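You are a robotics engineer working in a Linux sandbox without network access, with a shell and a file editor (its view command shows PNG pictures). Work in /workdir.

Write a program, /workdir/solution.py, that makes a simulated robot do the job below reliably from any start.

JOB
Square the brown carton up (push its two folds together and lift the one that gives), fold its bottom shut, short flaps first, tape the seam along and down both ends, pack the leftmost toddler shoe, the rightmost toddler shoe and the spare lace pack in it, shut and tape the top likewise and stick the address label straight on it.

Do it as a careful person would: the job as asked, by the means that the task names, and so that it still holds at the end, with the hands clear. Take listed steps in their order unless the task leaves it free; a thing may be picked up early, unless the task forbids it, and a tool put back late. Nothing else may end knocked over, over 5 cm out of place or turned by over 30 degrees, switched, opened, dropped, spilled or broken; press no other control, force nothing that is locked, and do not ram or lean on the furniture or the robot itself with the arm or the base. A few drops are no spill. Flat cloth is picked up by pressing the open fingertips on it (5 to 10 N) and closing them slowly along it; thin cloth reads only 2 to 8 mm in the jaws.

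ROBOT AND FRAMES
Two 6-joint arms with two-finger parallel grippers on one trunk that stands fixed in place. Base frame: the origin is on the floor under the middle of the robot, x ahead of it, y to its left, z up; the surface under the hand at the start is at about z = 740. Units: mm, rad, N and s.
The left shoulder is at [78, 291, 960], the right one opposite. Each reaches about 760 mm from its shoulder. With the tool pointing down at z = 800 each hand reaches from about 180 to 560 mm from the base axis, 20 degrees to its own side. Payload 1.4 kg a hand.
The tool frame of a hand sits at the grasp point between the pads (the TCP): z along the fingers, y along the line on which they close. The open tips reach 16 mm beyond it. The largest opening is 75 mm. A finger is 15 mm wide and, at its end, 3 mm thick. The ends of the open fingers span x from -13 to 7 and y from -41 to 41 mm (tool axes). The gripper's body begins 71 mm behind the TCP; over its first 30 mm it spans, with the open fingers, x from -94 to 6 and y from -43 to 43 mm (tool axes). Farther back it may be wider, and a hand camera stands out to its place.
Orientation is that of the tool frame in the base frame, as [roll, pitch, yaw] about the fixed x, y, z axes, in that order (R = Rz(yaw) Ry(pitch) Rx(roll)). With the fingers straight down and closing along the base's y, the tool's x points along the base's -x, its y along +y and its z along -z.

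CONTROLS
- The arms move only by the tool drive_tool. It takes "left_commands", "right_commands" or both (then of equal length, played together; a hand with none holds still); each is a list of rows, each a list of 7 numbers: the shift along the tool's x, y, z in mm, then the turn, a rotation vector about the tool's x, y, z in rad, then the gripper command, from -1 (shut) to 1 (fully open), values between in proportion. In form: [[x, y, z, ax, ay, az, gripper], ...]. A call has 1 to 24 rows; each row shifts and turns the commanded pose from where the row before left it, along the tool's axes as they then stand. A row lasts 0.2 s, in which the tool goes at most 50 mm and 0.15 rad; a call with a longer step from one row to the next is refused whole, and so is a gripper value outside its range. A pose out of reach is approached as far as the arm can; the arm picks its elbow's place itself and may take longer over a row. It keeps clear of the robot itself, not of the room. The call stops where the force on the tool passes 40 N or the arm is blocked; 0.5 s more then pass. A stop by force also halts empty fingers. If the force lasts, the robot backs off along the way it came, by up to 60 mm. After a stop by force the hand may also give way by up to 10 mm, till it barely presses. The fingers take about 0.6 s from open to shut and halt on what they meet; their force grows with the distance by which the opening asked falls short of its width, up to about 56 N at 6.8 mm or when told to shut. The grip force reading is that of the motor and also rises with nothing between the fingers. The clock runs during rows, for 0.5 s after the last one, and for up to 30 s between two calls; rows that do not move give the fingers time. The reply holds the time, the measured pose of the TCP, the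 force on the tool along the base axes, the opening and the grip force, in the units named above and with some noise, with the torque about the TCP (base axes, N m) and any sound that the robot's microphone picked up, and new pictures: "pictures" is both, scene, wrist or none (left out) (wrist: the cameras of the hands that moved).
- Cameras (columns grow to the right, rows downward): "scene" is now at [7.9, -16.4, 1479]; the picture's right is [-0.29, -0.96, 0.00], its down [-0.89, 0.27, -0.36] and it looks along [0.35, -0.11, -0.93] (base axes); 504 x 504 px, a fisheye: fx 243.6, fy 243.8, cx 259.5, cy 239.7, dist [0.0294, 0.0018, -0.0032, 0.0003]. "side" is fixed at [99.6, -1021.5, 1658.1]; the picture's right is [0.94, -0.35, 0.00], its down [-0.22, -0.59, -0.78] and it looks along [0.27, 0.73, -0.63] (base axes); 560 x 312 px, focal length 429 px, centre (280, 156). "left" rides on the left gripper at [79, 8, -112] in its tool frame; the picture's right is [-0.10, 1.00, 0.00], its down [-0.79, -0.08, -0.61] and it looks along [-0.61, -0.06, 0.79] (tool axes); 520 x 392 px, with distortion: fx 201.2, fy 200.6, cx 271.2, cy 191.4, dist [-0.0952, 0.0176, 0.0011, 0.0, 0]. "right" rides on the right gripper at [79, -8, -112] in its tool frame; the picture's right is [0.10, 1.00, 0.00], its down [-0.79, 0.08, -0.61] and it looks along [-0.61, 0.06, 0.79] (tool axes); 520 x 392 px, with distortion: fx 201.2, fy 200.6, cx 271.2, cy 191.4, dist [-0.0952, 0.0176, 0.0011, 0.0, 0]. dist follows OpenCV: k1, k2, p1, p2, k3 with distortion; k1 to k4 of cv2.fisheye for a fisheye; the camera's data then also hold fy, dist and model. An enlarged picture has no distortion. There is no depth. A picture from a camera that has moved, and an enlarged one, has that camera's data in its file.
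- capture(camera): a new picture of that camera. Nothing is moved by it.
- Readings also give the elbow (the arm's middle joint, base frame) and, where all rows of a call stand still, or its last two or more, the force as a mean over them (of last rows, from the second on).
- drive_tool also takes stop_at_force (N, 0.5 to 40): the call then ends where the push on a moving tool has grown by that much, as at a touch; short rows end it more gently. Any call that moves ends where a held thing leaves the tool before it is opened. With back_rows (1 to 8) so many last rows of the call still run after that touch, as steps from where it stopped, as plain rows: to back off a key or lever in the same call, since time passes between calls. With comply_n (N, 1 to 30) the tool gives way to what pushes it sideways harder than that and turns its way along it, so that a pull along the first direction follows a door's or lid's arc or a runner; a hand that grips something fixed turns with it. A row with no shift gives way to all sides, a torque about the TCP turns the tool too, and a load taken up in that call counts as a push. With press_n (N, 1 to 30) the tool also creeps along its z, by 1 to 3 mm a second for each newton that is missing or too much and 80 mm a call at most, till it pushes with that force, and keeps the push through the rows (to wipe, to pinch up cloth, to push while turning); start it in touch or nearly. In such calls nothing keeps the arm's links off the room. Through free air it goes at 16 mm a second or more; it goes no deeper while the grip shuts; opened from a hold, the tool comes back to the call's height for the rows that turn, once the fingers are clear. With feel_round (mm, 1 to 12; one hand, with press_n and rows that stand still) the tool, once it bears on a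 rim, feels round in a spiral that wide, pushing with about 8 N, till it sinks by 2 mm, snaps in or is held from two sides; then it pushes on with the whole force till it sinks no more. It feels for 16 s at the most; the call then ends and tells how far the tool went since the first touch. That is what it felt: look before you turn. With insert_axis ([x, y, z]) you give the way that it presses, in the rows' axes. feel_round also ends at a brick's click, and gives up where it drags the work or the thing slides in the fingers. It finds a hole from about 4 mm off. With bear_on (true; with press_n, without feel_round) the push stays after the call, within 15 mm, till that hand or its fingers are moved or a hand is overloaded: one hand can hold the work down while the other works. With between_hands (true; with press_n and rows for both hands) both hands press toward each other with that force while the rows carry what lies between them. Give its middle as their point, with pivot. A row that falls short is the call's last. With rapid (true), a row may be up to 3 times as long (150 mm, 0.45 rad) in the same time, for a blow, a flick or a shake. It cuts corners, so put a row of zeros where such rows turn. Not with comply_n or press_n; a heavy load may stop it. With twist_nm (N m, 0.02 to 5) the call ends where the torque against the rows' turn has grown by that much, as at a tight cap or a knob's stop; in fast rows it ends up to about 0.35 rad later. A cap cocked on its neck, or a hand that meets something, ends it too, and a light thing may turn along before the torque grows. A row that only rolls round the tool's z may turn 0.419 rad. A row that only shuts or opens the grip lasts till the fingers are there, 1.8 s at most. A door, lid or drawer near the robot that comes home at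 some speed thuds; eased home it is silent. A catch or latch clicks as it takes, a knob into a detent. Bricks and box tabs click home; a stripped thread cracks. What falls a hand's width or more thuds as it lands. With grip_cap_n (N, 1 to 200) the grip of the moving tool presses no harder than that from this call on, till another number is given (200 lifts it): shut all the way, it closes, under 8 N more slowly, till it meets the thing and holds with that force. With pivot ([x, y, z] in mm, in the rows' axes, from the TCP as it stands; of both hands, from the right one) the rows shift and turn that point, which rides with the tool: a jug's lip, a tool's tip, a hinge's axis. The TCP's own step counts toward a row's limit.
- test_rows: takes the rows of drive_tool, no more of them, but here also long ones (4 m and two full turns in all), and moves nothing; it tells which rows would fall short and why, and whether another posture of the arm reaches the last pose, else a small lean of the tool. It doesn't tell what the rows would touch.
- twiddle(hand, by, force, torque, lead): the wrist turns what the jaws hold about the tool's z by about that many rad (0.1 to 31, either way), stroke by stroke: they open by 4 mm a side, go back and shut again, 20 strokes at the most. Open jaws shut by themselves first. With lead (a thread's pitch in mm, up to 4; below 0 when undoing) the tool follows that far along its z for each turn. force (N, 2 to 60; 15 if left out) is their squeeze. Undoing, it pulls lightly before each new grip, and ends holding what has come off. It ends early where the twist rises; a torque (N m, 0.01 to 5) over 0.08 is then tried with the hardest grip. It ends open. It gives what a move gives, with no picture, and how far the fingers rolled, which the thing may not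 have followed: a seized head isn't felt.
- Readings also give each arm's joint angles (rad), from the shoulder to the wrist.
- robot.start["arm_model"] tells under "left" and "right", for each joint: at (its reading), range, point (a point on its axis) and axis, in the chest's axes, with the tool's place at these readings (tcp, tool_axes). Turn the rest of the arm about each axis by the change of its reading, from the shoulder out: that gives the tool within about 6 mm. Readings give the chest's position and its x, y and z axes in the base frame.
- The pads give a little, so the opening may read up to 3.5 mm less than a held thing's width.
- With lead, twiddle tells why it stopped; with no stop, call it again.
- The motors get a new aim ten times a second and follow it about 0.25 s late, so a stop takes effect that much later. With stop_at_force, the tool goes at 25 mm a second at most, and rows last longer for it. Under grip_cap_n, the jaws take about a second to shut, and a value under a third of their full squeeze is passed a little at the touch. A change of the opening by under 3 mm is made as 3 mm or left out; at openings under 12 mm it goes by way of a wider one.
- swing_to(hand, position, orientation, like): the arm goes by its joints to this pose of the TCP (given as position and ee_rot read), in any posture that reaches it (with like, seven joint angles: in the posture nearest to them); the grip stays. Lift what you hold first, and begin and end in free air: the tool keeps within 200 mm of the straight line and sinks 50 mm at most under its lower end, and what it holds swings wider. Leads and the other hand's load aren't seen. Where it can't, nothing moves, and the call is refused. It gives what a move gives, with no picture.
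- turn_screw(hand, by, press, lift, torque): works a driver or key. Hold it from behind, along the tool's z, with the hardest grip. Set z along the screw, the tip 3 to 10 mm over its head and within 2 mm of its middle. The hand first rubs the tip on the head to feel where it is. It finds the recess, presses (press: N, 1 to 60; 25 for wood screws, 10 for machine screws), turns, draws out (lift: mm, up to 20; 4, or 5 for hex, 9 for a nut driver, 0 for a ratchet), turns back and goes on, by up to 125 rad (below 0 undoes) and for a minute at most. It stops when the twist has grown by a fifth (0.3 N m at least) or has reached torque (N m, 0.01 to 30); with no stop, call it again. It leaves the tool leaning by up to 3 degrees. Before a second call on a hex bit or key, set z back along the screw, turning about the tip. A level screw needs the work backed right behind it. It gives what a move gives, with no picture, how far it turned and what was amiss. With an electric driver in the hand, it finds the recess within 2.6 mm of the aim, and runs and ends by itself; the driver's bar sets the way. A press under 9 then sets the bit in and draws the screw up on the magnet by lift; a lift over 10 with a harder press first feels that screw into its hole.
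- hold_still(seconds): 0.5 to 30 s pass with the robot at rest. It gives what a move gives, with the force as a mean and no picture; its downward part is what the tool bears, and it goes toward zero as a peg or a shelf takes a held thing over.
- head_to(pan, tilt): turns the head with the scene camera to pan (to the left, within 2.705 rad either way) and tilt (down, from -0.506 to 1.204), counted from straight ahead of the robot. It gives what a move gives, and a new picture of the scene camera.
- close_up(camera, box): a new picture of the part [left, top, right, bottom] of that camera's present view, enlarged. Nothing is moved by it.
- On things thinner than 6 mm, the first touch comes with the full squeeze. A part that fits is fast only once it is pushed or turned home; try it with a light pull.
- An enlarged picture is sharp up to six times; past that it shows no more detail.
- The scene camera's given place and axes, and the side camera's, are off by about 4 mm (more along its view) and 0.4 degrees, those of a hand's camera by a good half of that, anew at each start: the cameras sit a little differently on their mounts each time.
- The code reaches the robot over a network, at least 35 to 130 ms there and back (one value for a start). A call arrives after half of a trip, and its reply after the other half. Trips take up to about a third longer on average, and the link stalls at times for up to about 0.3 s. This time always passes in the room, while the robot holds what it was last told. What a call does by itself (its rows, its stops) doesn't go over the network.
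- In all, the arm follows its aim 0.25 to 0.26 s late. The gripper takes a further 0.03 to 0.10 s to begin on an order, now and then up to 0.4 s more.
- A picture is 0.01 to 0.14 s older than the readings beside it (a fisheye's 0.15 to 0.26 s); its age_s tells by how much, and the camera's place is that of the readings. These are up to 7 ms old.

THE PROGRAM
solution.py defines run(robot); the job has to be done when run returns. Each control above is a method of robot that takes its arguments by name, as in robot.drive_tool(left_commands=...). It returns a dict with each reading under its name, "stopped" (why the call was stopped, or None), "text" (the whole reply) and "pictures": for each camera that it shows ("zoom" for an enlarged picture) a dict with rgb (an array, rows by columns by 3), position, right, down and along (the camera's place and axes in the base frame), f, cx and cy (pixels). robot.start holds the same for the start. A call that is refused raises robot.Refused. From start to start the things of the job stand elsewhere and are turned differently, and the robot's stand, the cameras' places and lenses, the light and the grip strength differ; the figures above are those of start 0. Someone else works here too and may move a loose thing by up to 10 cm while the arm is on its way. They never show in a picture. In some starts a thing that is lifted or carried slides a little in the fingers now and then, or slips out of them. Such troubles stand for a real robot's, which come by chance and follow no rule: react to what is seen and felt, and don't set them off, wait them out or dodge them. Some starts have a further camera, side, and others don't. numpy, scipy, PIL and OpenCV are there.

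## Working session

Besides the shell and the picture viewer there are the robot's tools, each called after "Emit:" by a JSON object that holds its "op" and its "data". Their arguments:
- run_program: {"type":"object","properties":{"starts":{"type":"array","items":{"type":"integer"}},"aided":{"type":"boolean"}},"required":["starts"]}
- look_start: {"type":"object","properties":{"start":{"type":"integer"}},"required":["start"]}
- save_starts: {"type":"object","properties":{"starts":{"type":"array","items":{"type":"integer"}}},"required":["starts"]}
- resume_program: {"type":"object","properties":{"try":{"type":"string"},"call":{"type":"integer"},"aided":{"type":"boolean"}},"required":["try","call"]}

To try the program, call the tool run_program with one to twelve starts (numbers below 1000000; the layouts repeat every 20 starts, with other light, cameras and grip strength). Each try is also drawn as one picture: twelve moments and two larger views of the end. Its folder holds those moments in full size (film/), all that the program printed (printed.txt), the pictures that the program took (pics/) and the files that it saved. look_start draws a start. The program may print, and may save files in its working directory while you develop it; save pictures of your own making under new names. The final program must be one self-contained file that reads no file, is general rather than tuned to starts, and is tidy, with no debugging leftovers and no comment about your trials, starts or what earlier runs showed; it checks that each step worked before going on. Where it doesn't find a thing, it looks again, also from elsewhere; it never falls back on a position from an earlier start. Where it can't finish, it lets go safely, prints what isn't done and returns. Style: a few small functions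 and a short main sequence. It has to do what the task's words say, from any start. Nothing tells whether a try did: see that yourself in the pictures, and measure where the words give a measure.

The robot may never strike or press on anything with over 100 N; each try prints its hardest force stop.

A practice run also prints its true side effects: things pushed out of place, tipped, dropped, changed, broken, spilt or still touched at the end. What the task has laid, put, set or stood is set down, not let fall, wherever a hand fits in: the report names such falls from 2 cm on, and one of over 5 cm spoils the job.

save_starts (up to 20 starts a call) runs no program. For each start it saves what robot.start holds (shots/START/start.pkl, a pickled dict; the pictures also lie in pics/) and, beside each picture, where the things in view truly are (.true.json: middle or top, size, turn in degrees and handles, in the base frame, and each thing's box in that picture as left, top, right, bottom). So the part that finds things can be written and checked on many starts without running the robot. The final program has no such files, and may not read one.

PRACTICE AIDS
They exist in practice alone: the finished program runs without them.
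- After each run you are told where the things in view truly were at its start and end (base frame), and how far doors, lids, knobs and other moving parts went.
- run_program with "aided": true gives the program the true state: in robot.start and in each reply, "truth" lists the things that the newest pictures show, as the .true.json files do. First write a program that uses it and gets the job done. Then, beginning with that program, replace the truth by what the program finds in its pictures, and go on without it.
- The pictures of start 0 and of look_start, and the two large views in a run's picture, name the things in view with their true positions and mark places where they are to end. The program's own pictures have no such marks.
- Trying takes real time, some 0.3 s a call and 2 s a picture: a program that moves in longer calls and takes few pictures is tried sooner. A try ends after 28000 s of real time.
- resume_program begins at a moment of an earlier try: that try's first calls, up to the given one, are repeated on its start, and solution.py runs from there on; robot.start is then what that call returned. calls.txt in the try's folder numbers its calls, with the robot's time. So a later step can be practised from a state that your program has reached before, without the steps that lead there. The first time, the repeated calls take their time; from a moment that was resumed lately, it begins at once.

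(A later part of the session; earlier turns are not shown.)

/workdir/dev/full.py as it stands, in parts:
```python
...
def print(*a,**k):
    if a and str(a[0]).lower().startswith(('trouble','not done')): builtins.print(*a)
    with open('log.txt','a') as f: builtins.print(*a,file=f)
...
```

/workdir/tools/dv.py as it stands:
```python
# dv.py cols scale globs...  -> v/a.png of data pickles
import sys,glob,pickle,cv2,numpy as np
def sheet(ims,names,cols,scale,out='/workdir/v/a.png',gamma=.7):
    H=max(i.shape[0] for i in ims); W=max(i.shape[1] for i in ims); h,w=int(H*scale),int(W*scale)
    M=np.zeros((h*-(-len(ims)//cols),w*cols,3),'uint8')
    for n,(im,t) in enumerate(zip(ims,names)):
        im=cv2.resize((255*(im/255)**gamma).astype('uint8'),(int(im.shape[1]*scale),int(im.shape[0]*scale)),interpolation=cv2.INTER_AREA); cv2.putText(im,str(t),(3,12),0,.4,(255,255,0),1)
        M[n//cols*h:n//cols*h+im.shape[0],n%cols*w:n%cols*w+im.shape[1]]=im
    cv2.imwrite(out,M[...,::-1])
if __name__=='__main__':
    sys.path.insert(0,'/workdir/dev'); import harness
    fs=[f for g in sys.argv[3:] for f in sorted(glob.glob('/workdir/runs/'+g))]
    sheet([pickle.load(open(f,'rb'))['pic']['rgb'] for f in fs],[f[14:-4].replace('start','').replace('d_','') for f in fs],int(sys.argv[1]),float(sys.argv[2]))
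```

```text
truly, at the start (base frame, mm): toddler shoe middle [585.0, 53.0, 771.0], turned -135.0 degrees; brown carton inside top [288.0, -121.0, 828.0], turned -107.0 degrees; toddler shoe middle [472.0, 11.0, 771.0], turned -118.0 degrees; spare lace pack middle [477.0, 171.0, 754.0], turned 84.0 degrees; address label middle [614.0, -145.0, 815.0], turned -96.0 degrees; brown carton left wall middle [341.0, -100.0, 749.0], turned to 2.0 degrees (shut 90.0, open 0.0); brown carton left bottom flap middle [255.0, -74.0, 749.0], turned to 0.0 degrees (shut 90.0, open 0.0); brown carton front bottom flap middle [241.0, -107.0, 742.0], turned to 0.0 degrees (shut 90.0, open 0.0); brown carton left top flap middle [427.0, -126.0, 749.0], turned to 0.0 degrees (shut 90.0, open 0.0); brown carton back wall middle [282.0, -297.0, 752.0], turned to 178.0 degrees (shut 90.0, open 0.0); brown carton front top flap middle [421.0, -161.0, 742.0], turned to 0.0 degrees (shut 90.0, open 0.0); brown carton back bottom flap middle [192.0, -270.0, 752.0], turned to 0.0 degrees (shut 90.0, open 0.0); brown carton right wall middle [272.0, -330.0, 745.0], turned to 2.0 degrees (shut 90.0, open 0.0); brown carton back top flap middle [372.0, -324.0, 752.0], turned to 0.0 degrees (shut 90.0, open 0.0); brown carton right top flap middle [358.0, -356.0, 745.0], turned to -0.0 degrees (shut 90.0, open 0.0); label feeder middle [640.0, -147.0, 777.0], turned -96.0 degrees
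truly, at the end (base frame, mm): brown carton middle [336.0, -271.0, 792.0], turned 128.0 degrees; toddler shoe middle [461.0, -231.0, 779.0], turned -146.0 degrees; brown carton inside top [405.0, -218.0, 748.0], turned 128.0 degrees; toddler shoe middle [402.0, -276.0, 778.0], turned -150.0 degrees; spare lace pack middle [452.0, -275.0, 786.0], turned -57.0 degrees; address label middle [377.0, -252.0, 845.0], turned -140.0 degrees; red tape gun middle [163.0, -614.0, 769.0], turned 47.0 degrees; brown carton front top flap middle [370.0, -245.0, 843.0], turned to 90.2 degrees (shut 90.0, open 0.0); shoe wipe middle [24.0, -749.0, 747.0], its own corners [[20.0, -740.0, 749.0], [19.0, -752.0, 744.0], [29.0, -761.0, 746.0], [31.0, -752.0, 741.0]], 49% lying open; brown carton left top flap middle [452.0, -279.0, 839.0], turned to 89.9 degrees (shut 90.0, open 0.0); brown carton left wall middle [479.0, -313.0, 792.0], turned to 89.2 degrees (shut 90.0, open 0.0); carton leaflet middle [556.0, -511.0, 873.0], turned -145.0 degrees; brown carton front bottom flap middle [370.0, -245.0, 742.0], turned to 90.0 degrees (shut 90.0, open 0.0); brown carton right top flap middle [356.0, -154.0, 837.0], turned to 92.9 degrees (shut 90.0, open 0.0)
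truly, parts that move: brown carton left wall turns from 90 (shut) to 0 (open) degrees: 2 at the start, 2 to 135 on the way, 89.2 at the end; brown carton left bottom flap turns from 90 (shut) to 0 (open) degrees: 0 at the start, 0 to 162.7 on the way, 89.7 at the end; brown carton front bottom flap turns from 90 (shut) to 0 (open) degrees: 0 at the start, 0 to 90.4 on the way, 90 at the end; brown carton left top flap turns from 90 (shut) to 0 (open) degrees: 0 at the start, -11.8 to 101 on the way, 89.9 at the end; brown carton back wall turns from 90 (shut) to 0 (open) degrees: 178 at the start, 45 to 178 on the way, 90.8 at the end; brown carton front top flap turns from 90 (shut) to 0 (open) degrees: 0 at the start, -0.8 to 90.3 on the way, 90.2 at the end; brown carton back bottom flap turns from 90 (shut) to 0 (open) degrees: 0 at the start, -29.5 to 90.3 on the way, 90 at the end; brown carton right wall turns from 90 (shut) to 0 (open) degrees: 2 at the start, 2 to 135 on the way, 89.2 at the end
Trouble: the tape gun isn't where it was
The carton is packed, taped and labelled.

start 408: the program ran to its end; ended at 920 s after 497 calls; force stops 0; side effects: none; picture: runs/121_start408/film.png
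truly, at the start (base frame, mm): toddler shoe middle [606.0, -82.0, 771.0], turned -146.0 degrees; brown carton inside top [330.0, -186.0, 828.0], turned -149.0 degrees; toddler shoe middle [529.0, -128.0, 771.0], turned -152.0 degrees; spare lace pack middle [454.0, -3.0, 754.0], turned -85.0 degrees; address label middle [647.0, -244.0, 815.0], turned -149.0 degrees; brown carton left wall middle [383.0, -206.0, 749.0], turned to 2.0 degrees (shut 90.0, open 0.0); brown carton front top flap middle [402.0, -304.0, 742.0], turned to 0.0 degrees (shut 90.0, open 0.0); brown carton left top flap middle [430.0, -283.0, 749.0], turned to 0.0 degrees (shut 90.0, open 0.0); brown carton back wall middle [208.0, -313.0, 752.0], turned to 178.0 degrees (shut 90.0, open 0.0); brown carton back top flap middle [257.0, -393.0, 752.0], turned to 0.0 degrees (shut 90.0, open 0.0); brown carton front bottom flap middle [304.0, -144.0, 742.0], turned to 0.0 degrees (shut 90.0, open 0.0); brown carton left bottom flap middle [337.0, -129.0, 749.0], turned to 0.0 degrees (shut 90.0, open 0.0); brown carton back bottom flap middle [160.0, -233.0, 752.0], turned to 0.0 degrees (shut 90.0, open 0.0); label feeder middle [660.0, -266.0, 777.0], turned -149.0 degrees; carton leaflet middle [504.0, -634.0, 873.0], turned -149.0 degrees
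truly, at the end (base frame, mm): brown carton middle [306.0, -275.0, 792.0], turned 126.0 degrees; toddler shoe middle [606.0, -82.0, 771.0], turned -146.0 degrees; brown carton inside top [377.0, -224.0, 748.0], turned 126.0 degrees; toddler shoe middle [529.0, -128.0, 771.0], turned -152.0 degrees; spare lace pack middle [454.0, -3.0, 754.0], turned -85.0 degrees; address label middle [647.0, -244.0, 815.0], turned -149.0 degrees; red tape gun middle [63.0, -606.0, 769.0], turned 30.0 degrees; brown carton front top flap middle [307.0, -274.0, 886.0], turned to 1.0 degrees (shut 90.0, open 0.0); brown carton left top flap middle [444.0, -319.0, 882.0], turned to 3.4 degrees (shut 90.0, open 0.0); brown carton left wall middle [446.0, -321.0, 792.0], turned to 87.7 degrees (shut 90.0, open 0.0); carton leaflet middle [504.0, -634.0, 873.0], turned -149.0 degrees; brown carton front bottom flap middle [342.0, -249.0, 742.0], turned to 90.2 degrees (shut 90.0, open 0.0); brown carton right top flap middle [305.0, -123.0, 882.0], turned to 0.7 degrees (shut 90.0, open 0.0); brown carton left bottom flap middle [420.0, -286.0, 746.0], turned to 90.0 degrees (shut 90.0, open 0.0)
truly, parts that move: brown carton left wall turns from 90 (shut) to 0 (open) degrees: 2 at the start, 2 to 135 on the way, 87.7 at the end; brown carton front top flap turns from 90 (shut) to 0 (open) degrees: 0 at the start, 0 to 2 on the way, 1 at the end; brown carton left top flap turns from 90 (shut) to 0 (open) degrees: 0 at the start, 0 to 14.6 on the way, 3.4 at the end; brown carton back wall turns from 90 (shut) to 0 (open) degrees: 178 at the start, 45 to 178 on the way, 92.3 at the end; brown carton back top flap turns from 90 (shut) to 0 (open) degrees: 0 at the start, 0 to 2.2 on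 the way, 0.7 at the end; brown carton front bottom flap turns from 90 (shut) to 0 (open) degrees: 0 at the start, -1.6 to 90.4 on the way, 90.2 at the end; brown carton left bottom flap turns from 90 (shut) to 0 (open) degrees: 0 at the start, 0 to 161.3 on the way, 90 at the end; brown carton back bottom flap turns from 90 (shut) to 0 (open) degrees: 0 at the start, -30.8 to 90.3 on the way, 90.2 at the end
Trouble: the tape gun isn't where it was
Trouble: the hands don't come clear
Trouble: an arm fell short
Trouble: the right hand missed the flap
Trouble: the right hand missed the flap
Trouble: the right hand missed the flap
Trouble: the right hand missed the flap
Trouble: the right hand missed the flap
Trouble: the right hand missed the flap
Not done: turn it on its bottom; pack the leftmost shoe; pack the rightmost shoe; pack the lace pack; fold the left top flap; fold the right top flap; fold the back top flap; fold the front top flap; tape the top; stick the label on; press the label down

start 409: the program ran to its end; ended at 1500 s after 771 calls; force stops 0; side effects: none; picture: runs/121_start409/film.png
truly, at the start (base frame, mm): toddler shoe middle [691.0, -25.0, 771.0], turned -150.0 degrees; brown carton inside top [324.0, -48.0, 828.0], turned -142.0 degrees; toddler shoe middle [583.0, -84.0, 771.0], turned -173.0 degrees; spare lace pack middle [580.0, 84.0, 754.0], turned -132.0 degrees; address label middle [711.0, -232.0, 815.0], turned -180.0 degrees; brown carton back wall middle [219.0, -188.0, 752.0], turned to 178.0 degrees (shut 90.0, open 0.0); brown carton left bottom flap middle [323.0, 10.0, 749.0], turned to 0.0 degrees (shut 90.0, open 0.0); brown carton back top flap middle [277.0, -262.0, 752.0], turned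 to 0.0 degrees (shut 90.0, open 0.0); brown carton left wall middle [379.0, -61.0, 749.0], turned to 2.0 degrees (shut 90.0, open 0.0); brown carton front top flap middle [410.0, -156.0, 742.0], turned to 0.0 degrees (shut 90.0, open 0.0); brown carton front bottom flap middle [293.0, -9.0, 742.0], turned to 0.0 degrees (shut 90.0, open 0.0); brown carton back bottom flap middle [160.0, -115.0, 752.0], turned to 0.0 degrees (shut 90.0, open 0.0); brown carton left top flap middle [435.0, -131.0, 749.0], turned to 0.0 degrees (shut 90.0, open 0.0); red tape gun middle [248.0, -510.0, 769.0], turned 21.0 degrees
truly, at the end (base frame, mm): brown carton middle [346.0, -264.0, 792.0], turned 127.0 degrees; toddler shoe middle [474.0, -222.0, 779.0], turned -149.0 degrees; toddler shoe middle [416.0, -267.0, 779.0], turned -152.0 degrees; spare lace pack middle [466.0, -267.0, 787.0], turned 120.0 degrees; address label middle [381.0, -256.0, 846.0], turned -153.0 degrees; red tape gun middle [254.0, -510.0, 769.0], turned 19.0 degrees; brown carton front top flap middle [380.0, -238.0, 843.0], turned to 89.7 degrees (shut 90.0, open 0.0); shoe wipe middle [-85.0, -610.0, 747.0], its own corners [[-87.0, -600.0, 749.0], [-91.0, -610.0, 744.0], [-84.0, -622.0, 746.0], [-79.0, -615.0, 741.0]], 49% lying open; brown carton left top flap middle [462.0, -274.0, 839.0], turned to 89.8 degrees (shut 90.0, open 0.0)
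truly, parts that move: brown carton back wall turns from 90 (shut) to 0 (open) degrees: 178 at the start, 45 to 178 on the way, 90.7 at the end; brown carton left bottom flap turns from 90 (shut) to 0 (open) degrees: 0 at the start, 0 to 161.7 on the way, 89.7 at the end; brown carton back top flap turns from 90 (shut) to 0 (open) degrees: 0 at the start, -1.5 to 90.3 on the way, 90.1 at the end; brown carton left wall turns from 90 (shut) to 0 (open) degrees: 2 at the start, 2 to 135 on the way, 89.3 at the end; brown carton front top flap turns from 90 (shut) to 0 (open) degrees: 0 at the start, -0.8 to 89.8 on the way, 89.7 at the end; brown carton front bottom flap turns from 90 (shut) to 0 (open) degrees: 0 at the start, -1.5 to 90 on the way, 90 at the end; brown carton back bottom flap turns from 90 (shut) to 0 (open) degrees: 0 at the start, -28.7 to 90.3 on the way, 90 at the end; brown carton left top flap turns from 90 (shut) to 0 (open) degrees: 0 at the start, -13.2 to 96.1 on the way, 89.8 at the end
Trouble: the label is askew
Trouble: the label is askew
Trouble: the label is askew
Trouble: the label is askew
Trouble: the label is askew
Trouble: the label is askew
Not done: press the label down

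start 412: the program ran to its end; ended at 1314 s after 677 calls; force stops 0; side effects: none; picture: runs/121_start412/film.png
truly, at the start (base frame, mm): toddler shoe middle [754.0, 61.0, 771.0], turned -154.0 degrees; brown carton inside top [477.0, -117.0, 828.0], turned -149.0 degrees; toddler shoe middle [647.0, -16.0, 771.0], turned -147.0 degrees; spare lace pack middle [623.0, 146.0, 754.0], turned -81.0 degrees; address label middle [765.0, -127.0, 815.0], turned -135.0 degrees; brown carton back wall middle [354.0, -243.0, 752.0], turned to 178.0 degrees (shut 90.0, open 0.0); brown carton back bottom flap middle [306.0, -163.0, 752.0], turned to 0.0 degrees (shut 90.0, open 0.0); brown carton right bottom flap middle [278.0, -184.0, 745.0], turned to -0.0 degrees (shut 90.0, open 0.0); brown carton back top flap middle [403.0, -324.0, 752.0], turned to 0.0 degrees (shut 90.0, open 0.0); brown carton front bottom flap middle [451.0, -75.0, 742.0], turned to 0.0 degrees (shut 90.0, open 0.0); brown carton left wall middle [530.0, -137.0, 749.0], turned to 2.0 degrees (shut 90.0, open 0.0); brown carton left bottom flap middle [483.0, -60.0, 749.0], turned to 0.0 degrees (shut 90.0, open 0.0); brown carton front top flap middle [548.0, -236.0, 742.0], turned to 0.0 degrees (shut 90.0, open 0.0); brown carton left top flap middle [576.0, -214.0, 749.0], turned to 0.0 degrees (shut 90.0, open 0.0); red tape gun middle [231.0, -458.0, 769.0], turned 11.0 degrees; carton leaflet middle [622.0, -501.0, 873.0], turned -150.0 degrees
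truly, at the end (base frame, mm): brown carton middle [359.0, -236.0, 792.0], turned 130.0 degrees; toddler shoe middle [477.0, -192.0, 778.0], turned -147.0 degrees; brown carton inside top [425.0, -179.0, 748.0], turned 130.0 degrees; toddler shoe middle [428.0, -234.0, 778.0], turned -149.0 degrees; spare lace pack middle [475.0, -236.0, 792.0], turned -56.0 degrees; address label middle [395.0, -213.0, 845.0], turned -147.0 degrees; red tape gun middle [250.0, -465.0, 769.0], turned 13.0 degrees; shoe wipe middle [-50.0, -538.0, 747.0], its own corners [[-51.0, -528.0, 749.0], [-56.0, -539.0, 744.0], [-48.0, -550.0, 746.0], [-44.0, -543.0, 741.0]], 49% lying open; yellow tub middle [-21.0, -700.0, 767.0], turned -58.0 degrees; brown carton front top flap middle [392.0, -208.0, 843.0], turned to 89.6 degrees (shut 90.0, open 0.0)
truly, parts that move: brown carton back wall turns from 90 (shut) to 0 (open) degrees: 178 at the start, 45 to 178 on the way, 90.8 at the end; brown carton back bottom flap turns from 90 (shut) to 0 (open) degrees: 0 at the start, -26.2 to 90.3 on the way, 90 at the end; brown carton right bottom flap turns from 90 (shut) to 0 (open) degrees: -0 at the start, -1.9 to 159.7 on the way, 89.7 at the end; brown carton back top flap turns from 90 (shut) to 0 (open) degrees: 0 at the start, -2.2 to 90.3 on the way, 90.2 at the end; brown carton front bottom flap turns from 90 (shut) to 0 (open) degrees: 0 at the start, -1.1 to 90.3 on the way, 90 at the end; brown carton left wall turns from 90 (shut) to 0 (open) degrees: 2 at the start, 2 to 135 on the way, 89.2 at the end; brown carton left bottom flap turns from 90 (shut) to 0 (open) degrees: 0 at the start, 0 to 155.4 on the way, 89.7 at the end; brown carton front top flap turns from 90 (shut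) to 0 (open) degrees: 0 at the start, -0.7 to 89.7 on the way, 89.6 at the end
Trouble: the lace pack isn't where it was
The carton is packed, taped and labelled.

start 413: the program ran to its end; ended at 899 s after 494 calls; force stops 0; side effects: none; picture: runs/121_start413/film.png
truly, at the start (base frame, mm): brown carton middle [396.0, 23.0, 742.0], turned -75.0 degrees; toddler shoe middle [363.0, 347.0, 771.0], turned -113.0 degrees; brown carton inside top [353.0, 11.0, 828.0], turned -75.0 degrees; toddler shoe middle [344.0, 223.0, 771.0], turned -93.0 degrees; spare lace pack middle [221.0, 252.0, 754.0], turned 59.0 degrees; address label middle [562.0, 134.0, 815.0], turned -97.0 degrees; brown carton front bottom flap middle [305.0, -2.0, 742.0], turned to 0.0 degrees (shut 90.0, open 0.0); brown carton left bottom flap middle [300.0, 33.0, 749.0], turned to 0.0 degrees (shut 90.0, open 0.0); brown carton back bottom flap middle [349.0, -166.0, 752.0], turned to 0.0 degrees (shut 90.0, open 0.0); brown carton left wall middle [387.0, 57.0, 749.0], turned to 2.0 degrees (shut 90.0, open 0.0); brown carton back wall middle [440.0, -142.0, 752.0], turned to 178.0 degrees (shut 90.0, open 0.0); brown carton left top flap middle [474.0, 80.0, 749.0], turned to 0.0 degrees (shut 90.0, open 0.0); brown carton front top flap middle [487.0, 47.0, 742.0], turned to 0.0 degrees (shut 90.0, open 0.0); brown carton back top flap middle [530.0, -118.0, 752.0], turned to 0.0 degrees (shut 90.0, open 0.0); label feeder middle [588.0, 131.0, 777.0], turned -97.0 degrees
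truly, at the end (base frame, mm): brown carton middle [623.0, -296.0, 792.0], turned -178.0 degrees; toddler shoe middle [363.0, 347.0, 771.0], turned -113.0 degrees; brown carton inside top [621.0, -209.0, 748.0], turned -178.0 degrees; toddler shoe middle [341.0, 232.0, 771.0], turned -101.0 degrees; spare lace pack middle [221.0, 252.0, 754.0], turned 59.0 degrees; address label middle [562.0, 134.0, 815.0], turned -97.0 degrees; shoe wipe middle [378.0, -657.0, 747.0], its own corners [[369.0, -652.0, 749.0], [375.0, -662.0, 744.0], [388.0, -664.0, 746.0], [385.0, -656.0, 741.0]], 49% lying open
truly, parts that move: brown carton front bottom flap turns from 90 (shut) to 0 (open) degrees: 0 at the start, -1.6 to 90.4 on the way, 90.1 at the end; brown carton left bottom flap turns from 90 (shut) to 0 (open) degrees: 0 at the start, 0 to 163.1 on the way, 90.6 at the end; brown carton back bottom flap turns from 90 (shut) to 0 (open) degrees: 0 at the start, -28.4 to 90.3 on the way, 90.1 at the end; brown carton left wall turns from 90 (shut) to 0 (open) degrees: 2 at the start, 2 to 135 on the way, 87.9 at the end; brown carton back wall turns from 90 (shut) to 0 (open) degrees: 178 at the start, 45 to 178 on the way, 92.1 at the end; brown carton left top flap turns from 90 (shut) to 0 (open) degrees: 0 at the start, -1.4 to 23.5 on the way, 15 at the end; brown carton front top flap turns from 90 (shut) to 0 (open) degrees: 0 at the start, 0 to 1.9 on the way, 1.5 at the end; brown carton back top flap turns from 90 (shut) to 0 (open) degrees: 0 at the start, 0 to 2 on the way, 1 at the end
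Trouble: the carton doesn't open
Trouble: an arm fell short
Trouble: the left hand can't reach [ 638. -291. 1026.]
Trouble: the left hand can't reach [ 642. -277. 1026.]
Trouble: something is in the way of a hand
Trouble: the left hand can't reach [ 628. -301. 1026.]
Trouble: the left hand can't reach [ 642. -289. 1026.]
Not done: tape the bottom; turn the carton on its end; turn it on its bottom; pack the leftmost shoe; pack the rightmost shoe; pack the lace pack; fold the left top flap; fold the right top flap; fold the back top flap; fold the front top flap; tape the top; stick the label on; press the label down

start 414: the program ran to its end; ended at 1242 s after 645 calls; force stops 0; side effects: none; picture: runs/121_start414/film.png
truly, at the start (base frame, mm): brown carton middle [395.0, -25.0, 742.0], turned -96.0 degrees; toddler shoe middle [419.0, 314.0, 771.0], turned -83.0 degrees; brown carton inside top [351.0, -20.0, 828.0], turned -96.0 degrees; toddler shoe middle [484.0, 159.0, 771.0], turned -104.0 degrees; spare lace pack middle [309.0, 202.0, 754.0], turned -87.0 degrees; address label middle [638.0, 111.0, 815.0], turned -89.0 degrees; brown carton left bottom flap middle [309.0, 19.0, 749.0], turned to 0.0 degrees (shut 90.0, open 0.0); brown carton front bottom flap middle [302.0, -15.0, 742.0], turned to 0.0 degrees (shut 90.0, open 0.0); brown carton left wall middle [399.0, 10.0, 749.0], turned to 2.0 degrees (shut 90.0, open 0.0); brown carton back bottom flap middle [284.0, -184.0, 752.0], turned to 0.0 degrees (shut 90.0, open 0.0); brown carton back wall middle [377.0, -194.0, 752.0], turned to 178.0 degrees (shut 90.0, open 0.0); brown carton left top flap middle [488.0, 0.0, 749.0], turned to 0.0 degrees (shut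 90.0, open 0.0); brown carton front top flap middle [488.0, -35.0, 742.0], turned to 0.0 degrees (shut 90.0, open 0.0); brown carton back top flap middle [470.0, -204.0, 752.0], turned to 0.0 degrees (shut 90.0, open 0.0); label feeder middle [664.0, 112.0, 777.0], turned -89.0 degrees
truly, at the end (base frame, mm): brown carton middle [399.0, -183.0, 792.0], turned 139.0 degrees; toddler shoe middle [512.0, -123.0, 779.0], turned -132.0 degrees; brown carton inside top [456.0, -117.0, 748.0], turned 139.0 degrees; toddler shoe middle [469.0, -175.0, 779.0], turned -137.0 degrees; spare lace pack middle [514.0, -164.0, 791.0], turned -44.0 degrees; address label middle [428.0, -146.0, 845.0], turned -130.0 degrees; red tape gun middle [485.0, -479.0, 769.0], turned 83.0 degrees; shoe wipe middle [392.0, -705.0, 747.0], its own corners [[383.0, -699.0, 749.0], [388.0, -710.0, 744.0], [402.0, -712.0, 746.0], [400.0, -704.0, 741.0]], 49% lying open; brown carton right wall middle [363.0, -36.0, 792.0], turned to 89.1 degrees (shut 90.0, open 0.0)
truly, parts that move: brown carton left bottom flap turns from 90 (shut) to 0 (open) degrees: 0 at the start, 0 to 160 on the way, 89.7 at the end; brown carton front bottom flap turns from 90 (shut) to 0 (open) degrees: 0 at the start, -0.5 to 90.4 on the way, 90 at the end; brown carton left wall turns from 90 (shut) to 0 (open) degrees: 2 at the start, 2 to 135 on the way, 89.1 at the end; brown carton back bottom flap turns from 90 (shut) to 0 (open) degrees: 0 at the start, -28.4 to 90.4 on the way, 90 at the end; brown carton back wall turns from 90 (shut) to 0 (open) degrees: 178 at the start, 45 to 178 on the way, 90.9 at the end; brown carton left top flap turns from 90 (shut) to 0 (open) degrees: 0 at the start, -10.8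 to 96.9 on the way, 89.9 at the end; brown carton front top flap turns from 90 (shut) to 0 (open) degrees: 0 at the start, -0.6 to 90.2 on the way, 90 at the end; brown carton back top flap turns from 90 (shut) to 0 (open) degrees: 0 at the start, -1.2 to 90.3 on the way, 90.2 at the end
Trouble: the carton doesn't open
The carton is packed, taped and labelled.

start 416: the program ran to its end; ended at 1307 s after 706 calls; force stops 0; side effects: none; picture: runs/121_start416/film.png
truly, at the start (base frame, mm): toddler shoe middle [535.0, 156.0, 771.0], turned -134.0 degrees; brown carton inside top [360.0, -90.0, 828.0], turned -109.0 degrees; toddler shoe middle [468.0, 67.0, 771.0], turned -128.0 degrees; spare lace pack middle [369.0, 140.0, 754.0], turned 39.0 degrees; address label middle [669.0, -21.0, 815.0], turned -131.0 degrees; brown carton left bottom flap middle [328.0, -42.0, 749.0], turned to 0.0 degrees (shut 90.0, open 0.0); brown carton front bottom flap middle [313.0, -74.0, 742.0], turned to 0.0 degrees (shut 90.0, open 0.0); brown carton back bottom flap middle [258.0, -235.0, 752.0], turned to 0.0 degrees (shut 90.0, open 0.0); brown carton left wall middle [413.0, -71.0, 749.0], turned to 2.0 degrees (shut 90.0, open 0.0); brown carton back wall middle [347.0, -265.0, 752.0], turned to 178.0 degrees (shut 90.0, open 0.0); brown carton right bottom flap middle [251.0, -269.0, 745.0], turned to -0.0 degrees (shut 90.0, open 0.0); brown carton right wall middle [336.0, -298.0, 745.0], turned to 2.0 degrees (shut 90.0, open 0.0); brown carton front top flap middle [491.0, -134.0, 742.0], turned to 0.0 degrees (shut 90.0, open 0.0); brown carton left top flap middle [498.0, -100.0, 749.0], turned to 0.0 degrees (shut 90.0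, open 0.0); brown carton back top flap middle [436.0, -295.0, 752.0], turned to 0.0 degrees (shut 90.0, open 0.0); brown carton right top flap middle [421.0, -327.0, 745.0], turned to -0.0 degrees (shut 90.0, open 0.0)
truly, at the end (base frame, mm): brown carton middle [362.0, -155.0, 792.0], turned 135.0 degrees; toddler shoe middle [481.0, -101.0, 779.0], turned -136.0 degrees; brown carton inside top [423.0, -94.0, 748.0], turned 135.0 degrees; toddler shoe middle [430.0, -154.0, 779.0], turned -135.0 degrees; spare lace pack middle [479.0, -144.0, 789.0], turned -44.0 degrees; address label middle [396.0, -126.0, 845.0], turned -134.0 degrees; red tape gun middle [197.0, -544.0, 769.0], turned 33.0 degrees; shoe wipe middle [52.0, -703.0, 747.0], its own corners [[47.0, -695.0, 749.0], [47.0, -706.0, 744.0], [59.0, -714.0, 746.0], [60.0, -706.0, 741.0]], 49% lying open; brown carton right wall middle [335.0, -7.0, 792.0], turned to 89.1 degrees (shut 90.0, open 0.0); brown carton right top flap middle [366.0, -37.0, 837.0], turned to 93.2 degrees (shut 90.0, open 0.0)
truly, parts that move: brown carton left bottom flap turns from 90 (shut) to 0 (open) degrees: 0 at the start, 0 to 160.2 on the way, 89.7 at the end; brown carton front bottom flap turns from 90 (shut) to 0 (open) degrees: 0 at the start, 0 to 90.3 on the way, 90 at the end; brown carton back bottom flap turns from 90 (shut) to 0 (open) degrees: 0 at the start, -29.9 to 90.3 on the way, 90 at the end; brown carton left wall turns from 90 (shut) to 0 (open) degrees: 2 at the start, 2 to 135 on the way, 89.1 at the end; brown carton back wall turns from 90 (shut) to 0 (open) degrees: 178 at the start, 45 to 178 on the way, 90.9 at the end; brown carton right bottom flap turns from 90 (shut) to 0 (open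) degrees: -0 at the start, -1.8 to 160.5 on the way, 89.7 at the end; brown carton right wall turns from 90 (shut) to 0 (open) degrees: 2 at the start, 2 to 135 on the way, 89.1 at the end; brown carton front top flap turns from 90 (shut) to 0 (open) degrees: 0 at the start, -1.4 to 90 on the way, 89.9 at the end
Trouble: the tape doesn't cover the seam
The carton is packed, taped and labelled.

start 417: the program ran to its end; ended at 1129 s after 610 calls; force stops 0; side effects: none; picture: runs/121_start417/film.png
truly, at the start (base frame, mm): toddler shoe middle [548.0, 229.0, 771.0], turned -100.0 degrees; brown carton inside top [427.0, -40.0, 828.0], turned -103.0 degrees; toddler shoe middle [527.0, 142.0, 771.0], turned -106.0 degrees; spare lace pack middle [382.0, 179.0, 754.0], turned -106.0 degrees; address label middle [692.0, 143.0, 815.0], turned -103.0 degrees; brown carton front bottom flap middle [379.0, -28.0, 742.0], turned to 0.0 degrees (shut 90.0, open 0.0); brown carton left bottom flap middle [391.0, 5.0, 749.0], turned to 0.0 degrees (shut 90.0, open 0.0); brown carton back bottom flap middle [340.0, -194.0, 752.0], turned to 0.0 degrees (shut 90.0, open 0.0); brown carton left wall middle [479.0, -16.0, 749.0], turned to 2.0 degrees (shut 90.0, open 0.0); brown carton back wall middle [431.0, -215.0, 752.0], turned to 178.0 degrees (shut 90.0, open 0.0); brown carton right wall middle [423.0, -250.0, 745.0], turned to 2.0 degrees (shut 90.0, open 0.0); brown carton left top flap middle [566.0, -37.0, 749.0], turned to 0.0 degrees (shut 90.0, open 0.0); brown carton front top flap middle [562.0, -72.0, 742.0], turned to 0.0 degrees (shut 90.0, open 0.0); brown carton back top flap middle [522.0, -237.0, 752.0], turned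 to 0.0 degrees (shut 90.0, open 0.0)
truly, at the end (base frame, mm): brown carton middle [368.0, -236.0, 792.0], turned 134.0 degrees; toddler shoe middle [489.0, -181.0, 779.0], turned -134.0 degrees; brown carton inside top [431.0, -176.0, 748.0], turned 134.0 degrees; toddler shoe middle [423.0, -235.0, 779.0], turned -147.0 degrees; spare lace pack middle [478.0, -236.0, 779.0], turned -49.0 degrees; address label middle [402.0, -208.0, 845.0], turned -135.0 degrees; brown carton front top flap middle [399.0, -206.0, 843.0], turned to 90.1 degrees (shut 90.0, open 0.0)
truly, parts that move: brown carton front bottom flap turns from 90 (shut) to 0 (open) degrees: 0 at the start, -0.2 to 90.4 on the way, 90 at the end; brown carton left bottom flap turns from 90 (shut) to 0 (open) degrees: 0 at the start, 0 to 161.3 on the way, 89.7 at the end; brown carton back bottom flap turns from 90 (shut) to 0 (open) degrees: 0 at the start, -28.9 to 90.3 on the way, 90 at the end; brown carton left wall turns from 90 (shut) to 0 (open) degrees: 2 at the start, 2 to 135 on the way, 89.2 at the end; brown carton back wall turns from 90 (shut) to 0 (open) degrees: 178 at the start, 45 to 178 on the way, 90.8 at the end; brown carton right wall turns from 90 (shut) to 0 (open) degrees: 2 at the start, 2 to 135 on the way, 89.2 at the end; brown carton left top flap turns from 90 (shut) to 0 (open) degrees: 0 at the start, -11 to 97.1 on the way, 89.9 at the end; brown carton front top flap turns from 90 (shut) to 0 (open) degrees: 0 at the start, -1.6 to 90.3 on the way, 90.1 at the end
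The carton is packed, taped and labelled.

start 419: the program ran to its end; ended at 1197 s after 644 calls; force stops 0; side effects: none; picture: runs/121_start419/film.png
truly, at the start (base frame, mm): toddler shoe middle [498.0, 277.0, 771.0], turned -106.0 degrees; brown carton inside top [439.0, -31.0, 828.0], turned -120.0 degrees; toddler shoe middle [561.0, 121.0, 771.0], turned -113.0 degrees; spare lace pack middle [371.0, 143.0, 754.0], turned -107.0 degrees; address label middle [729.0, 63.0, 815.0], turned -98.0 degrees; brown carton back bottom flap middle [313.0, -154.0, 752.0], turned to 0.0 degrees (shut 90.0, open 0.0); brown carton right bottom flap middle [299.0, -187.0, 745.0], turned to -0.0 degrees (shut 90.0, open 0.0); brown carton front bottom flap middle [397.0, -7.0, 742.0], turned to 0.0 degrees (shut 90.0, open 0.0); brown carton left bottom flap middle [417.0, 22.0, 749.0], turned to 0.0 degrees (shut 90.0, open 0.0); brown carton back wall middle [394.0, -201.0, 752.0], turned to 178.0 degrees (shut 90.0, open 0.0); brown carton right wall middle [377.0, -232.0, 745.0], turned to 2.0 degrees (shut 90.0, open 0.0); brown carton left wall middle [496.0, -23.0, 749.0], turned to 2.0 degrees (shut 90.0, open 0.0); brown carton back top flap middle [476.0, -247.0, 752.0], turned to 0.0 degrees (shut 90.0, open 0.0); brown carton front top flap middle [560.0, -100.0, 742.0], turned to 0.0 degrees (shut 90.0, open 0.0); brown carton left top flap middle [574.0, -67.0, 749.0], turned to 0.0 degrees (shut 90.0, open 0.0)
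truly, at the end (base frame, mm): brown carton middle [390.0, -204.0, 792.0], turned 137.0 degrees; toddler shoe middle [505.0, -147.0, 779.0], turned -131.0 degrees; brown carton inside top [449.0, -140.0, 748.0], turned 137.0 degrees; toddler shoe middle [461.0, -197.0, 779.0], turned -138.0 degrees; spare lace pack middle [507.0, -189.0, 791.0], turned -43.0 degrees; address label middle [421.0, -175.0, 845.0], turned -133.0 degrees; red tape gun middle [424.0, -491.0, 769.0], turned 63.0 degrees
truly, parts that move: brown carton back bottom flap turns from 90 (shut) to 0 (open) degrees: 0 at the start, -28 to 90.3 on the way, 90 at the end; brown carton right bottom flap turns from 90 (shut) to 0 (open) degrees: -0 at the start, -0.1 to 160.3 on the way, 89.7 at the end; brown carton front bottom flap turns from 90 (shut) to 0 (open) degrees: 0 at the start, 0 to 90 on the way, 90 at the end; brown carton left bottom flap turns from 90 (shut) to 0 (open) degrees: 0 at the start, 0 to 162.3 on the way, 89.7 at the end; brown carton back wall turns from 90 (shut) to 0 (open) degrees: 178 at the start, 45 to 178 on the way, 90.8 at the end; brown carton right wall turns from 90 (shut) to 0 (open) degrees: 2 at the start, 2 to 135 on the way, 89.2 at the end; brown carton left wall turns from 90 (shut) to 0 (open) degrees: 2 at the start, 2 to 135 on the way, 89.2 at the end; brown carton back top flap turns from 90 (shut) to 0 (open) degrees: 0 at the start, -1.7 to 90.3 on the way, 90.2 at the end
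Trouble: stopped in row 6 (left hand): the held thing left the tool; the commanded pose is now the measured one
The carton is packed, taped and labelled.
```

```bash
cd /workdir; for s in 408 413; do echo == $s; awk '{printf "%s:%d:%s ", $1,$2,substr($4,1,2)}' runs/121_start$s/calls.txt | tr ' ' '\n' | sed -n '195,400p' | tr '\n' ' '; echo; ls runs/121_start$s/film; ls runs/121_start$s/pics | grep png | sed -n '45,200p' | tr '\n' ' ' | sed 's/.png//g'; done
```

```text
== 408
195:374:dr 196:375:dr 197:378:dr 198:382:dr 199:382:cl 200:386:dr 201:387:dr 202:389:dr 203:391:dr 204:391:cl 205:396:dr 206:402:dr 207:403:dr 208:406:dr 209:408:dr 210:410:dr 211:413:dr 212:414:cl 213:417:dr 214:419:dr 215:420:dr 216:420:ca 217:422:dr 218:424:dr 219:425:dr 220:427:dr 221:429:dr 222:431:dr 223:432:dr 224:434:dr 225:438:dr 226:438:cl 227:440:dr 228:440:ca 229:444:dr 230:446:dr 231:446:ca 232:448:dr 233:449:dr 234:449:dr 235:450:dr 236:451:dr 237:452:dr 238:453:dr 239:454:dr 240:455:dr 241:457:dr 242:458:dr 243:459:dr 244:460:dr 245:465:dr 246:465:cl 247:470:dr 248:470:dr 249:471:dr 250:472:dr 251:472:ca 252:473:dr 253:474:dr 254:476:dr 255:478:dr 256:481:dr 257:482:dr 258:483:dr 259:483:cl 260:489:dr 261:491:dr 262:493:dr 263:495:dr 264:495:cl 265:496:dr 266:497:dr 267:499:dr 268:500:dr 269:501:dr 270:503:dr 271:504:dr 272:506:dr 273:507:dr 274:508:dr 275:509:dr 276:509:dr 277:510:dr 278:511:dr 279:512:dr 280:513:dr 281:515:dr 282:517:dr 283:518:dr 284:520:dr 285:521:dr 286:525:dr 287:527:dr 288:528:dr 289:529:dr 290:530:dr 291:535:dr 292:537:dr 293:539:dr 294:541:dr 295:543:dr 296:545:dr 297:546:dr 298:548:dr 299:550:dr 300:552:dr 301:554:dr 302:556:dr 303:557:dr 304:558:dr 305:560:dr 306:561:dr 307:562:dr 308:563:dr 309:565:dr 310:567:dr 311:568:dr 312:569:dr 313:571:dr 314:572:dr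 315:574:dr 316:578:dr 317:583:dr 318:587:dr 319:592:dr 320:593:dr 321:597:dr 322:598:dr 323:599:dr 324:601:dr 325:602:dr 326:605:dr 327:606:dr 328:609:dr 329:609:cl 330:610:cl 331:610:cl 332:613:dr 333:615:dr 334:616:dr 335:620:dr 336:625:dr 337:627:dr 338:631:dr 339:635:dr 340:636:dr 341:637:dr 342:638:dr 343:639:dr 344:640:dr 345:641:dr 346:642:dr 347:643:dr 348:644:dr 349:646:dr 350:647:dr 351:648:dr 352:649:dr 353:650:dr 354:651:dr 355:652:dr 356:653:dr 357:654:dr 358:655:dr 359:655:dr 360:657:dr 361:659:dr 362:660:dr 363:661:dr 364:662:dr 365:663:dr 366:664:dr 367:665:dr 368:665:dr 369:666:dr 370:667:dr 371:669:dr 372:670:dr 373:672:dr 374:673:dr 375:674:dr 376:675:dr 377:675:dr 378:676:dr 379:677:dr 380:678:dr 381:679:dr 382:679:cl 383:680:dr 384:681:dr 385:683:dr 386:684:dr 387:685:dr 388:686:dr 389:687:dr 390:688:dr 391:689:dr 392:690:dr 393:691:dr 394:691:dr 395:695:dr 396:696:sw 397:698:dr 398:699:dr 399:701:dr 400:703:dr 
00_0s.png
01_27s.png
02_67s.png
03_107s.png
04_151s.png
05_219s.png
06_307s.png
07_430s.png
08_587s.png
09_688s.png
10_810s.png
11_920s.png
189_zoom 205_zoom 218_zoom 219_zoom 220_zoom 225_zoom 227_zoom 236_zoom 242_zoom 251_zoom 255_right 266_zoom 268_right 271_right 287_zoom 292_left 301_zoom 306_zoom 375_zoom 376_zoom 377_zoom 430_zoom 455_zoom 468_zoom 469_zoom 470_zoom 484_zoom 497_zoom 511_zoom 525_zoom 538_zoom == 413
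195:393:dr 196:397:dr 197:402:dr 198:402:cl 199:402:cl 200:402:cl 201:406:dr 202:407:dr 203:409:dr 204:411:dr 205:411:cl 206:413:dr 207:413:cl 208:418:dr 209:424:dr 210:425:dr 211:428:dr 212:429:dr 213:432:dr 214:436:dr 215:436:cl 216:440:dr 217:441:dr 218:443:dr 219:444:dr 220:444:cl 221:450:dr 222:456:dr 223:456:dr 224:460:dr 225:461:dr 226:463:dr 227:467:dr 228:467:cl 229:471:dr 230:472:dr 231:472:ca 232:474:dr 233:475:dr 234:476:dr 235:477:dr 236:478:dr 237:479:dr 238:480:dr 239:482:dr 240:483:dr 241:484:dr 242:489:dr 243:489:cl 244:492:dr 245:493:dr 246:493:ca 247:494:dr 248:495:dr 249:497:dr 250:499:dr 251:501:dr 252:503:dr 253:503:dr 254:503:cl 255:509:dr 256:510:dr 257:512:dr 258:513:dr 259:514:cl 260:515:dr 261:517:dr 262:518:dr 263:520:dr 264:521:dr 265:522:dr 266:523:dr 267:525:dr 268:526:dr 269:527:dr 270:528:dr 271:529:dr 272:529:dr 273:530:dr 274:531:dr 275:533:dr 276:535:dr 277:537:dr 278:538:dr 279:540:dr 280:543:dr 281:545:dr 282:546:dr 283:547:dr 284:551:dr 285:552:dr 286:554:dr 287:556:dr 288:558:dr 289:560:dr 290:561:dr 291:563:dr 292:565:dr 293:567:dr 294:569:dr 295:570:dr 296:571:dr 297:572:dr 298:573:dr 299:577:dr 300:578:dr 301:580:dr 302:581:dr 303:582:dr 304:582:dr 305:583:dr 306:587:dr 307:589:dr 308:590:dr 309:593:dr 310:596:dr 311:597:dr 312:602:dr 313:605:dr 314:605:sw 315:609:dr 316:610:dr 317:610:dr 318:612:dr 319:613:dr 320:614:dr 321:617:dr 322:618:dr 323:622:dr 324:622:cl 325:624:dr 326:624:ca 327:628:dr 328:629:dr 329:630:ca 330:632:dr 331:632:dr 332:633:dr 333:634:dr 334:635:dr 335:636:dr 336:636:dr 337:637:dr 338:639:dr 339:640:dr 340:641:dr 341:646:dr 342:646:cl 343:648:dr 344:649:dr 345:651:dr 346:653:dr 347:655:dr 348:656:dr 349:658:dr 350:662:dr 351:663:dr 352:664:dr 353:666:dr 354:667:dr 355:670:dr 356:671:dr 357:674:dr 358:674:cl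 359:677:dr 360:677:ca 361:680:dr 362:682:dr 363:682:ca 364:684:dr 365:685:dr 366:686:dr 367:687:dr 368:688:dr 369:689:dr 370:690:dr 371:692:dr 372:693:dr 373:698:dr 374:698:cl 375:700:dr 376:702:dr 377:704:dr 378:706:dr 379:708:dr 380:709:dr 381:711:dr 382:714:dr 383:715:dr 384:717:dr 385:718:dr 386:721:dr 387:723:dr 388:724:dr 389:728:dr 390:728:cl 391:730:dr 392:730:ca 393:734:dr 394:736:dr 395:736:ca 396:738:dr 397:739:dr 398:739:dr 399:740:dr 400:741:dr 
00_0s.png
01_23s.png
02_64s.png
03_100s.png
04_159s.png
05_226s.png
06_282s.png
07_387s.png
08_537s.png
09_662s.png
10_775s.png
11_899s.png
236_zoom 237_zoom 238_zoom 244_zoom 246_zoom 255_zoom 260_zoom 269_zoom 272_right 285_zoom 288_left 296_zoom 302_zoom 370_zoom 372_right 376_right 389_zoom 406_zoom 408_right 411_right 423_zoom 439_zoom 441_right 445_right 457_zoom 478_zoom 480_right 483_right 496_zoom 513_zoom 515_right 518_right 531_zoom 
```

View /workdir/runs/121_start413/film.png

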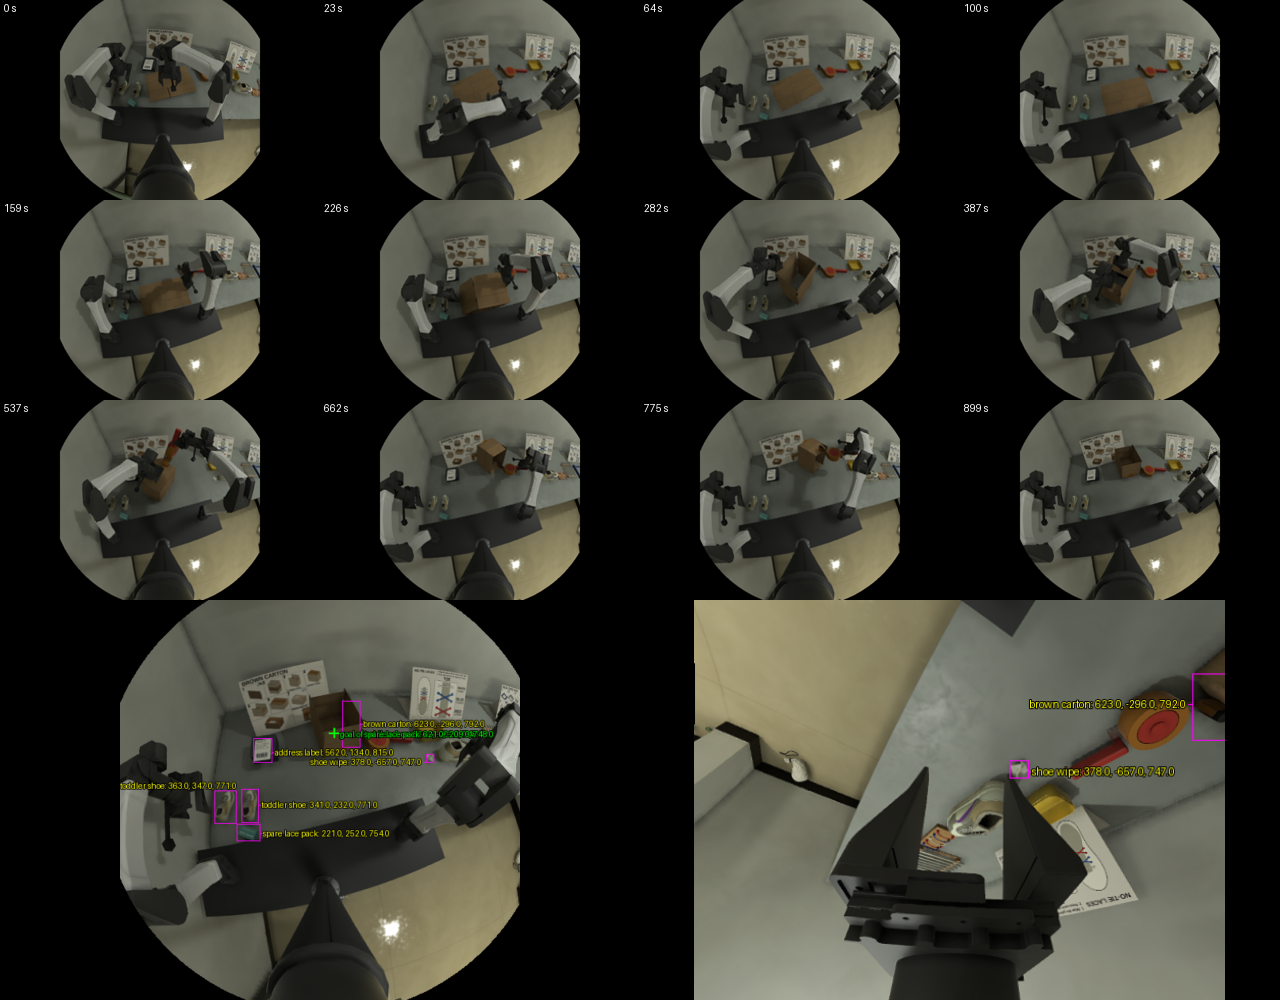

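```bash
cd /workdir; sed -n '294,309p' runs/121_start413/calls.txt; sed -n '332,345p' runs/121_start408/calls.txt; cat > solution.py <<'E'
def run(robot):
    print(robot.start['text'][:1500])
    robot.capture(camera='left'); robot.capture(camera='right'); robot.close_up(camera='scene',box=[130,60,390,320])
E
python3 tools/pn.py 4 0.7 '121_start408/pics/37[57]_zoom.png' '121_start408/pics/4[3-8]*_zoom.png' 2>&1 | tail -3; cat tools/pn.py
```

```text
294 569.1 s drive_tool
295 570.5 s drive_tool
296 571.5 s drive_tool
297 572.3 s drive_tool
298 573.4 s drive_tool
299 577.0 s drive_tool
300 578.4 s drive_tool
301 580.4 s drive_tool
302 581.2 s drive_tool
303 582.0 s drive_tool
304 582.7 s drive_tool
305 583.5 s drive_tool
306 587.2 s drive_tool
307 589.0 s drive_tool
308 590.6 s drive_tool
309 593.5 s drive_tool
332 613.9 s drive_tool
333 615.9 s drive_tool
334 616.7 s drive_tool
335 620.3 s drive_tool
336 625.8 s drive_tool
337 627.0 s drive_tool
338 631.8 s drive_tool
339 635.7 s drive_tool
340 636.7 s drive_tool
341 637.6 s drive_tool
342 638.6 s drive_tool
343 639.9 s drive_tool
344 640.7 s drive_tool
345 641.6 s drive_tool
# pn.py cols scale globs... -> v/a.png of png files under runs/
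import sys,glob,cv2
from dv import sheet
fs=[f for g in sys.argv[3:] for f in sorted(glob.glob('/workdir/runs/'+g))]
sheet([cv2.imread(f)[...,::-1] for f in fs],[f[14:-4].replace('start','').replace('pics/','') for f in fs],int(sys.argv[1]),float(sys.argv[2]))
```

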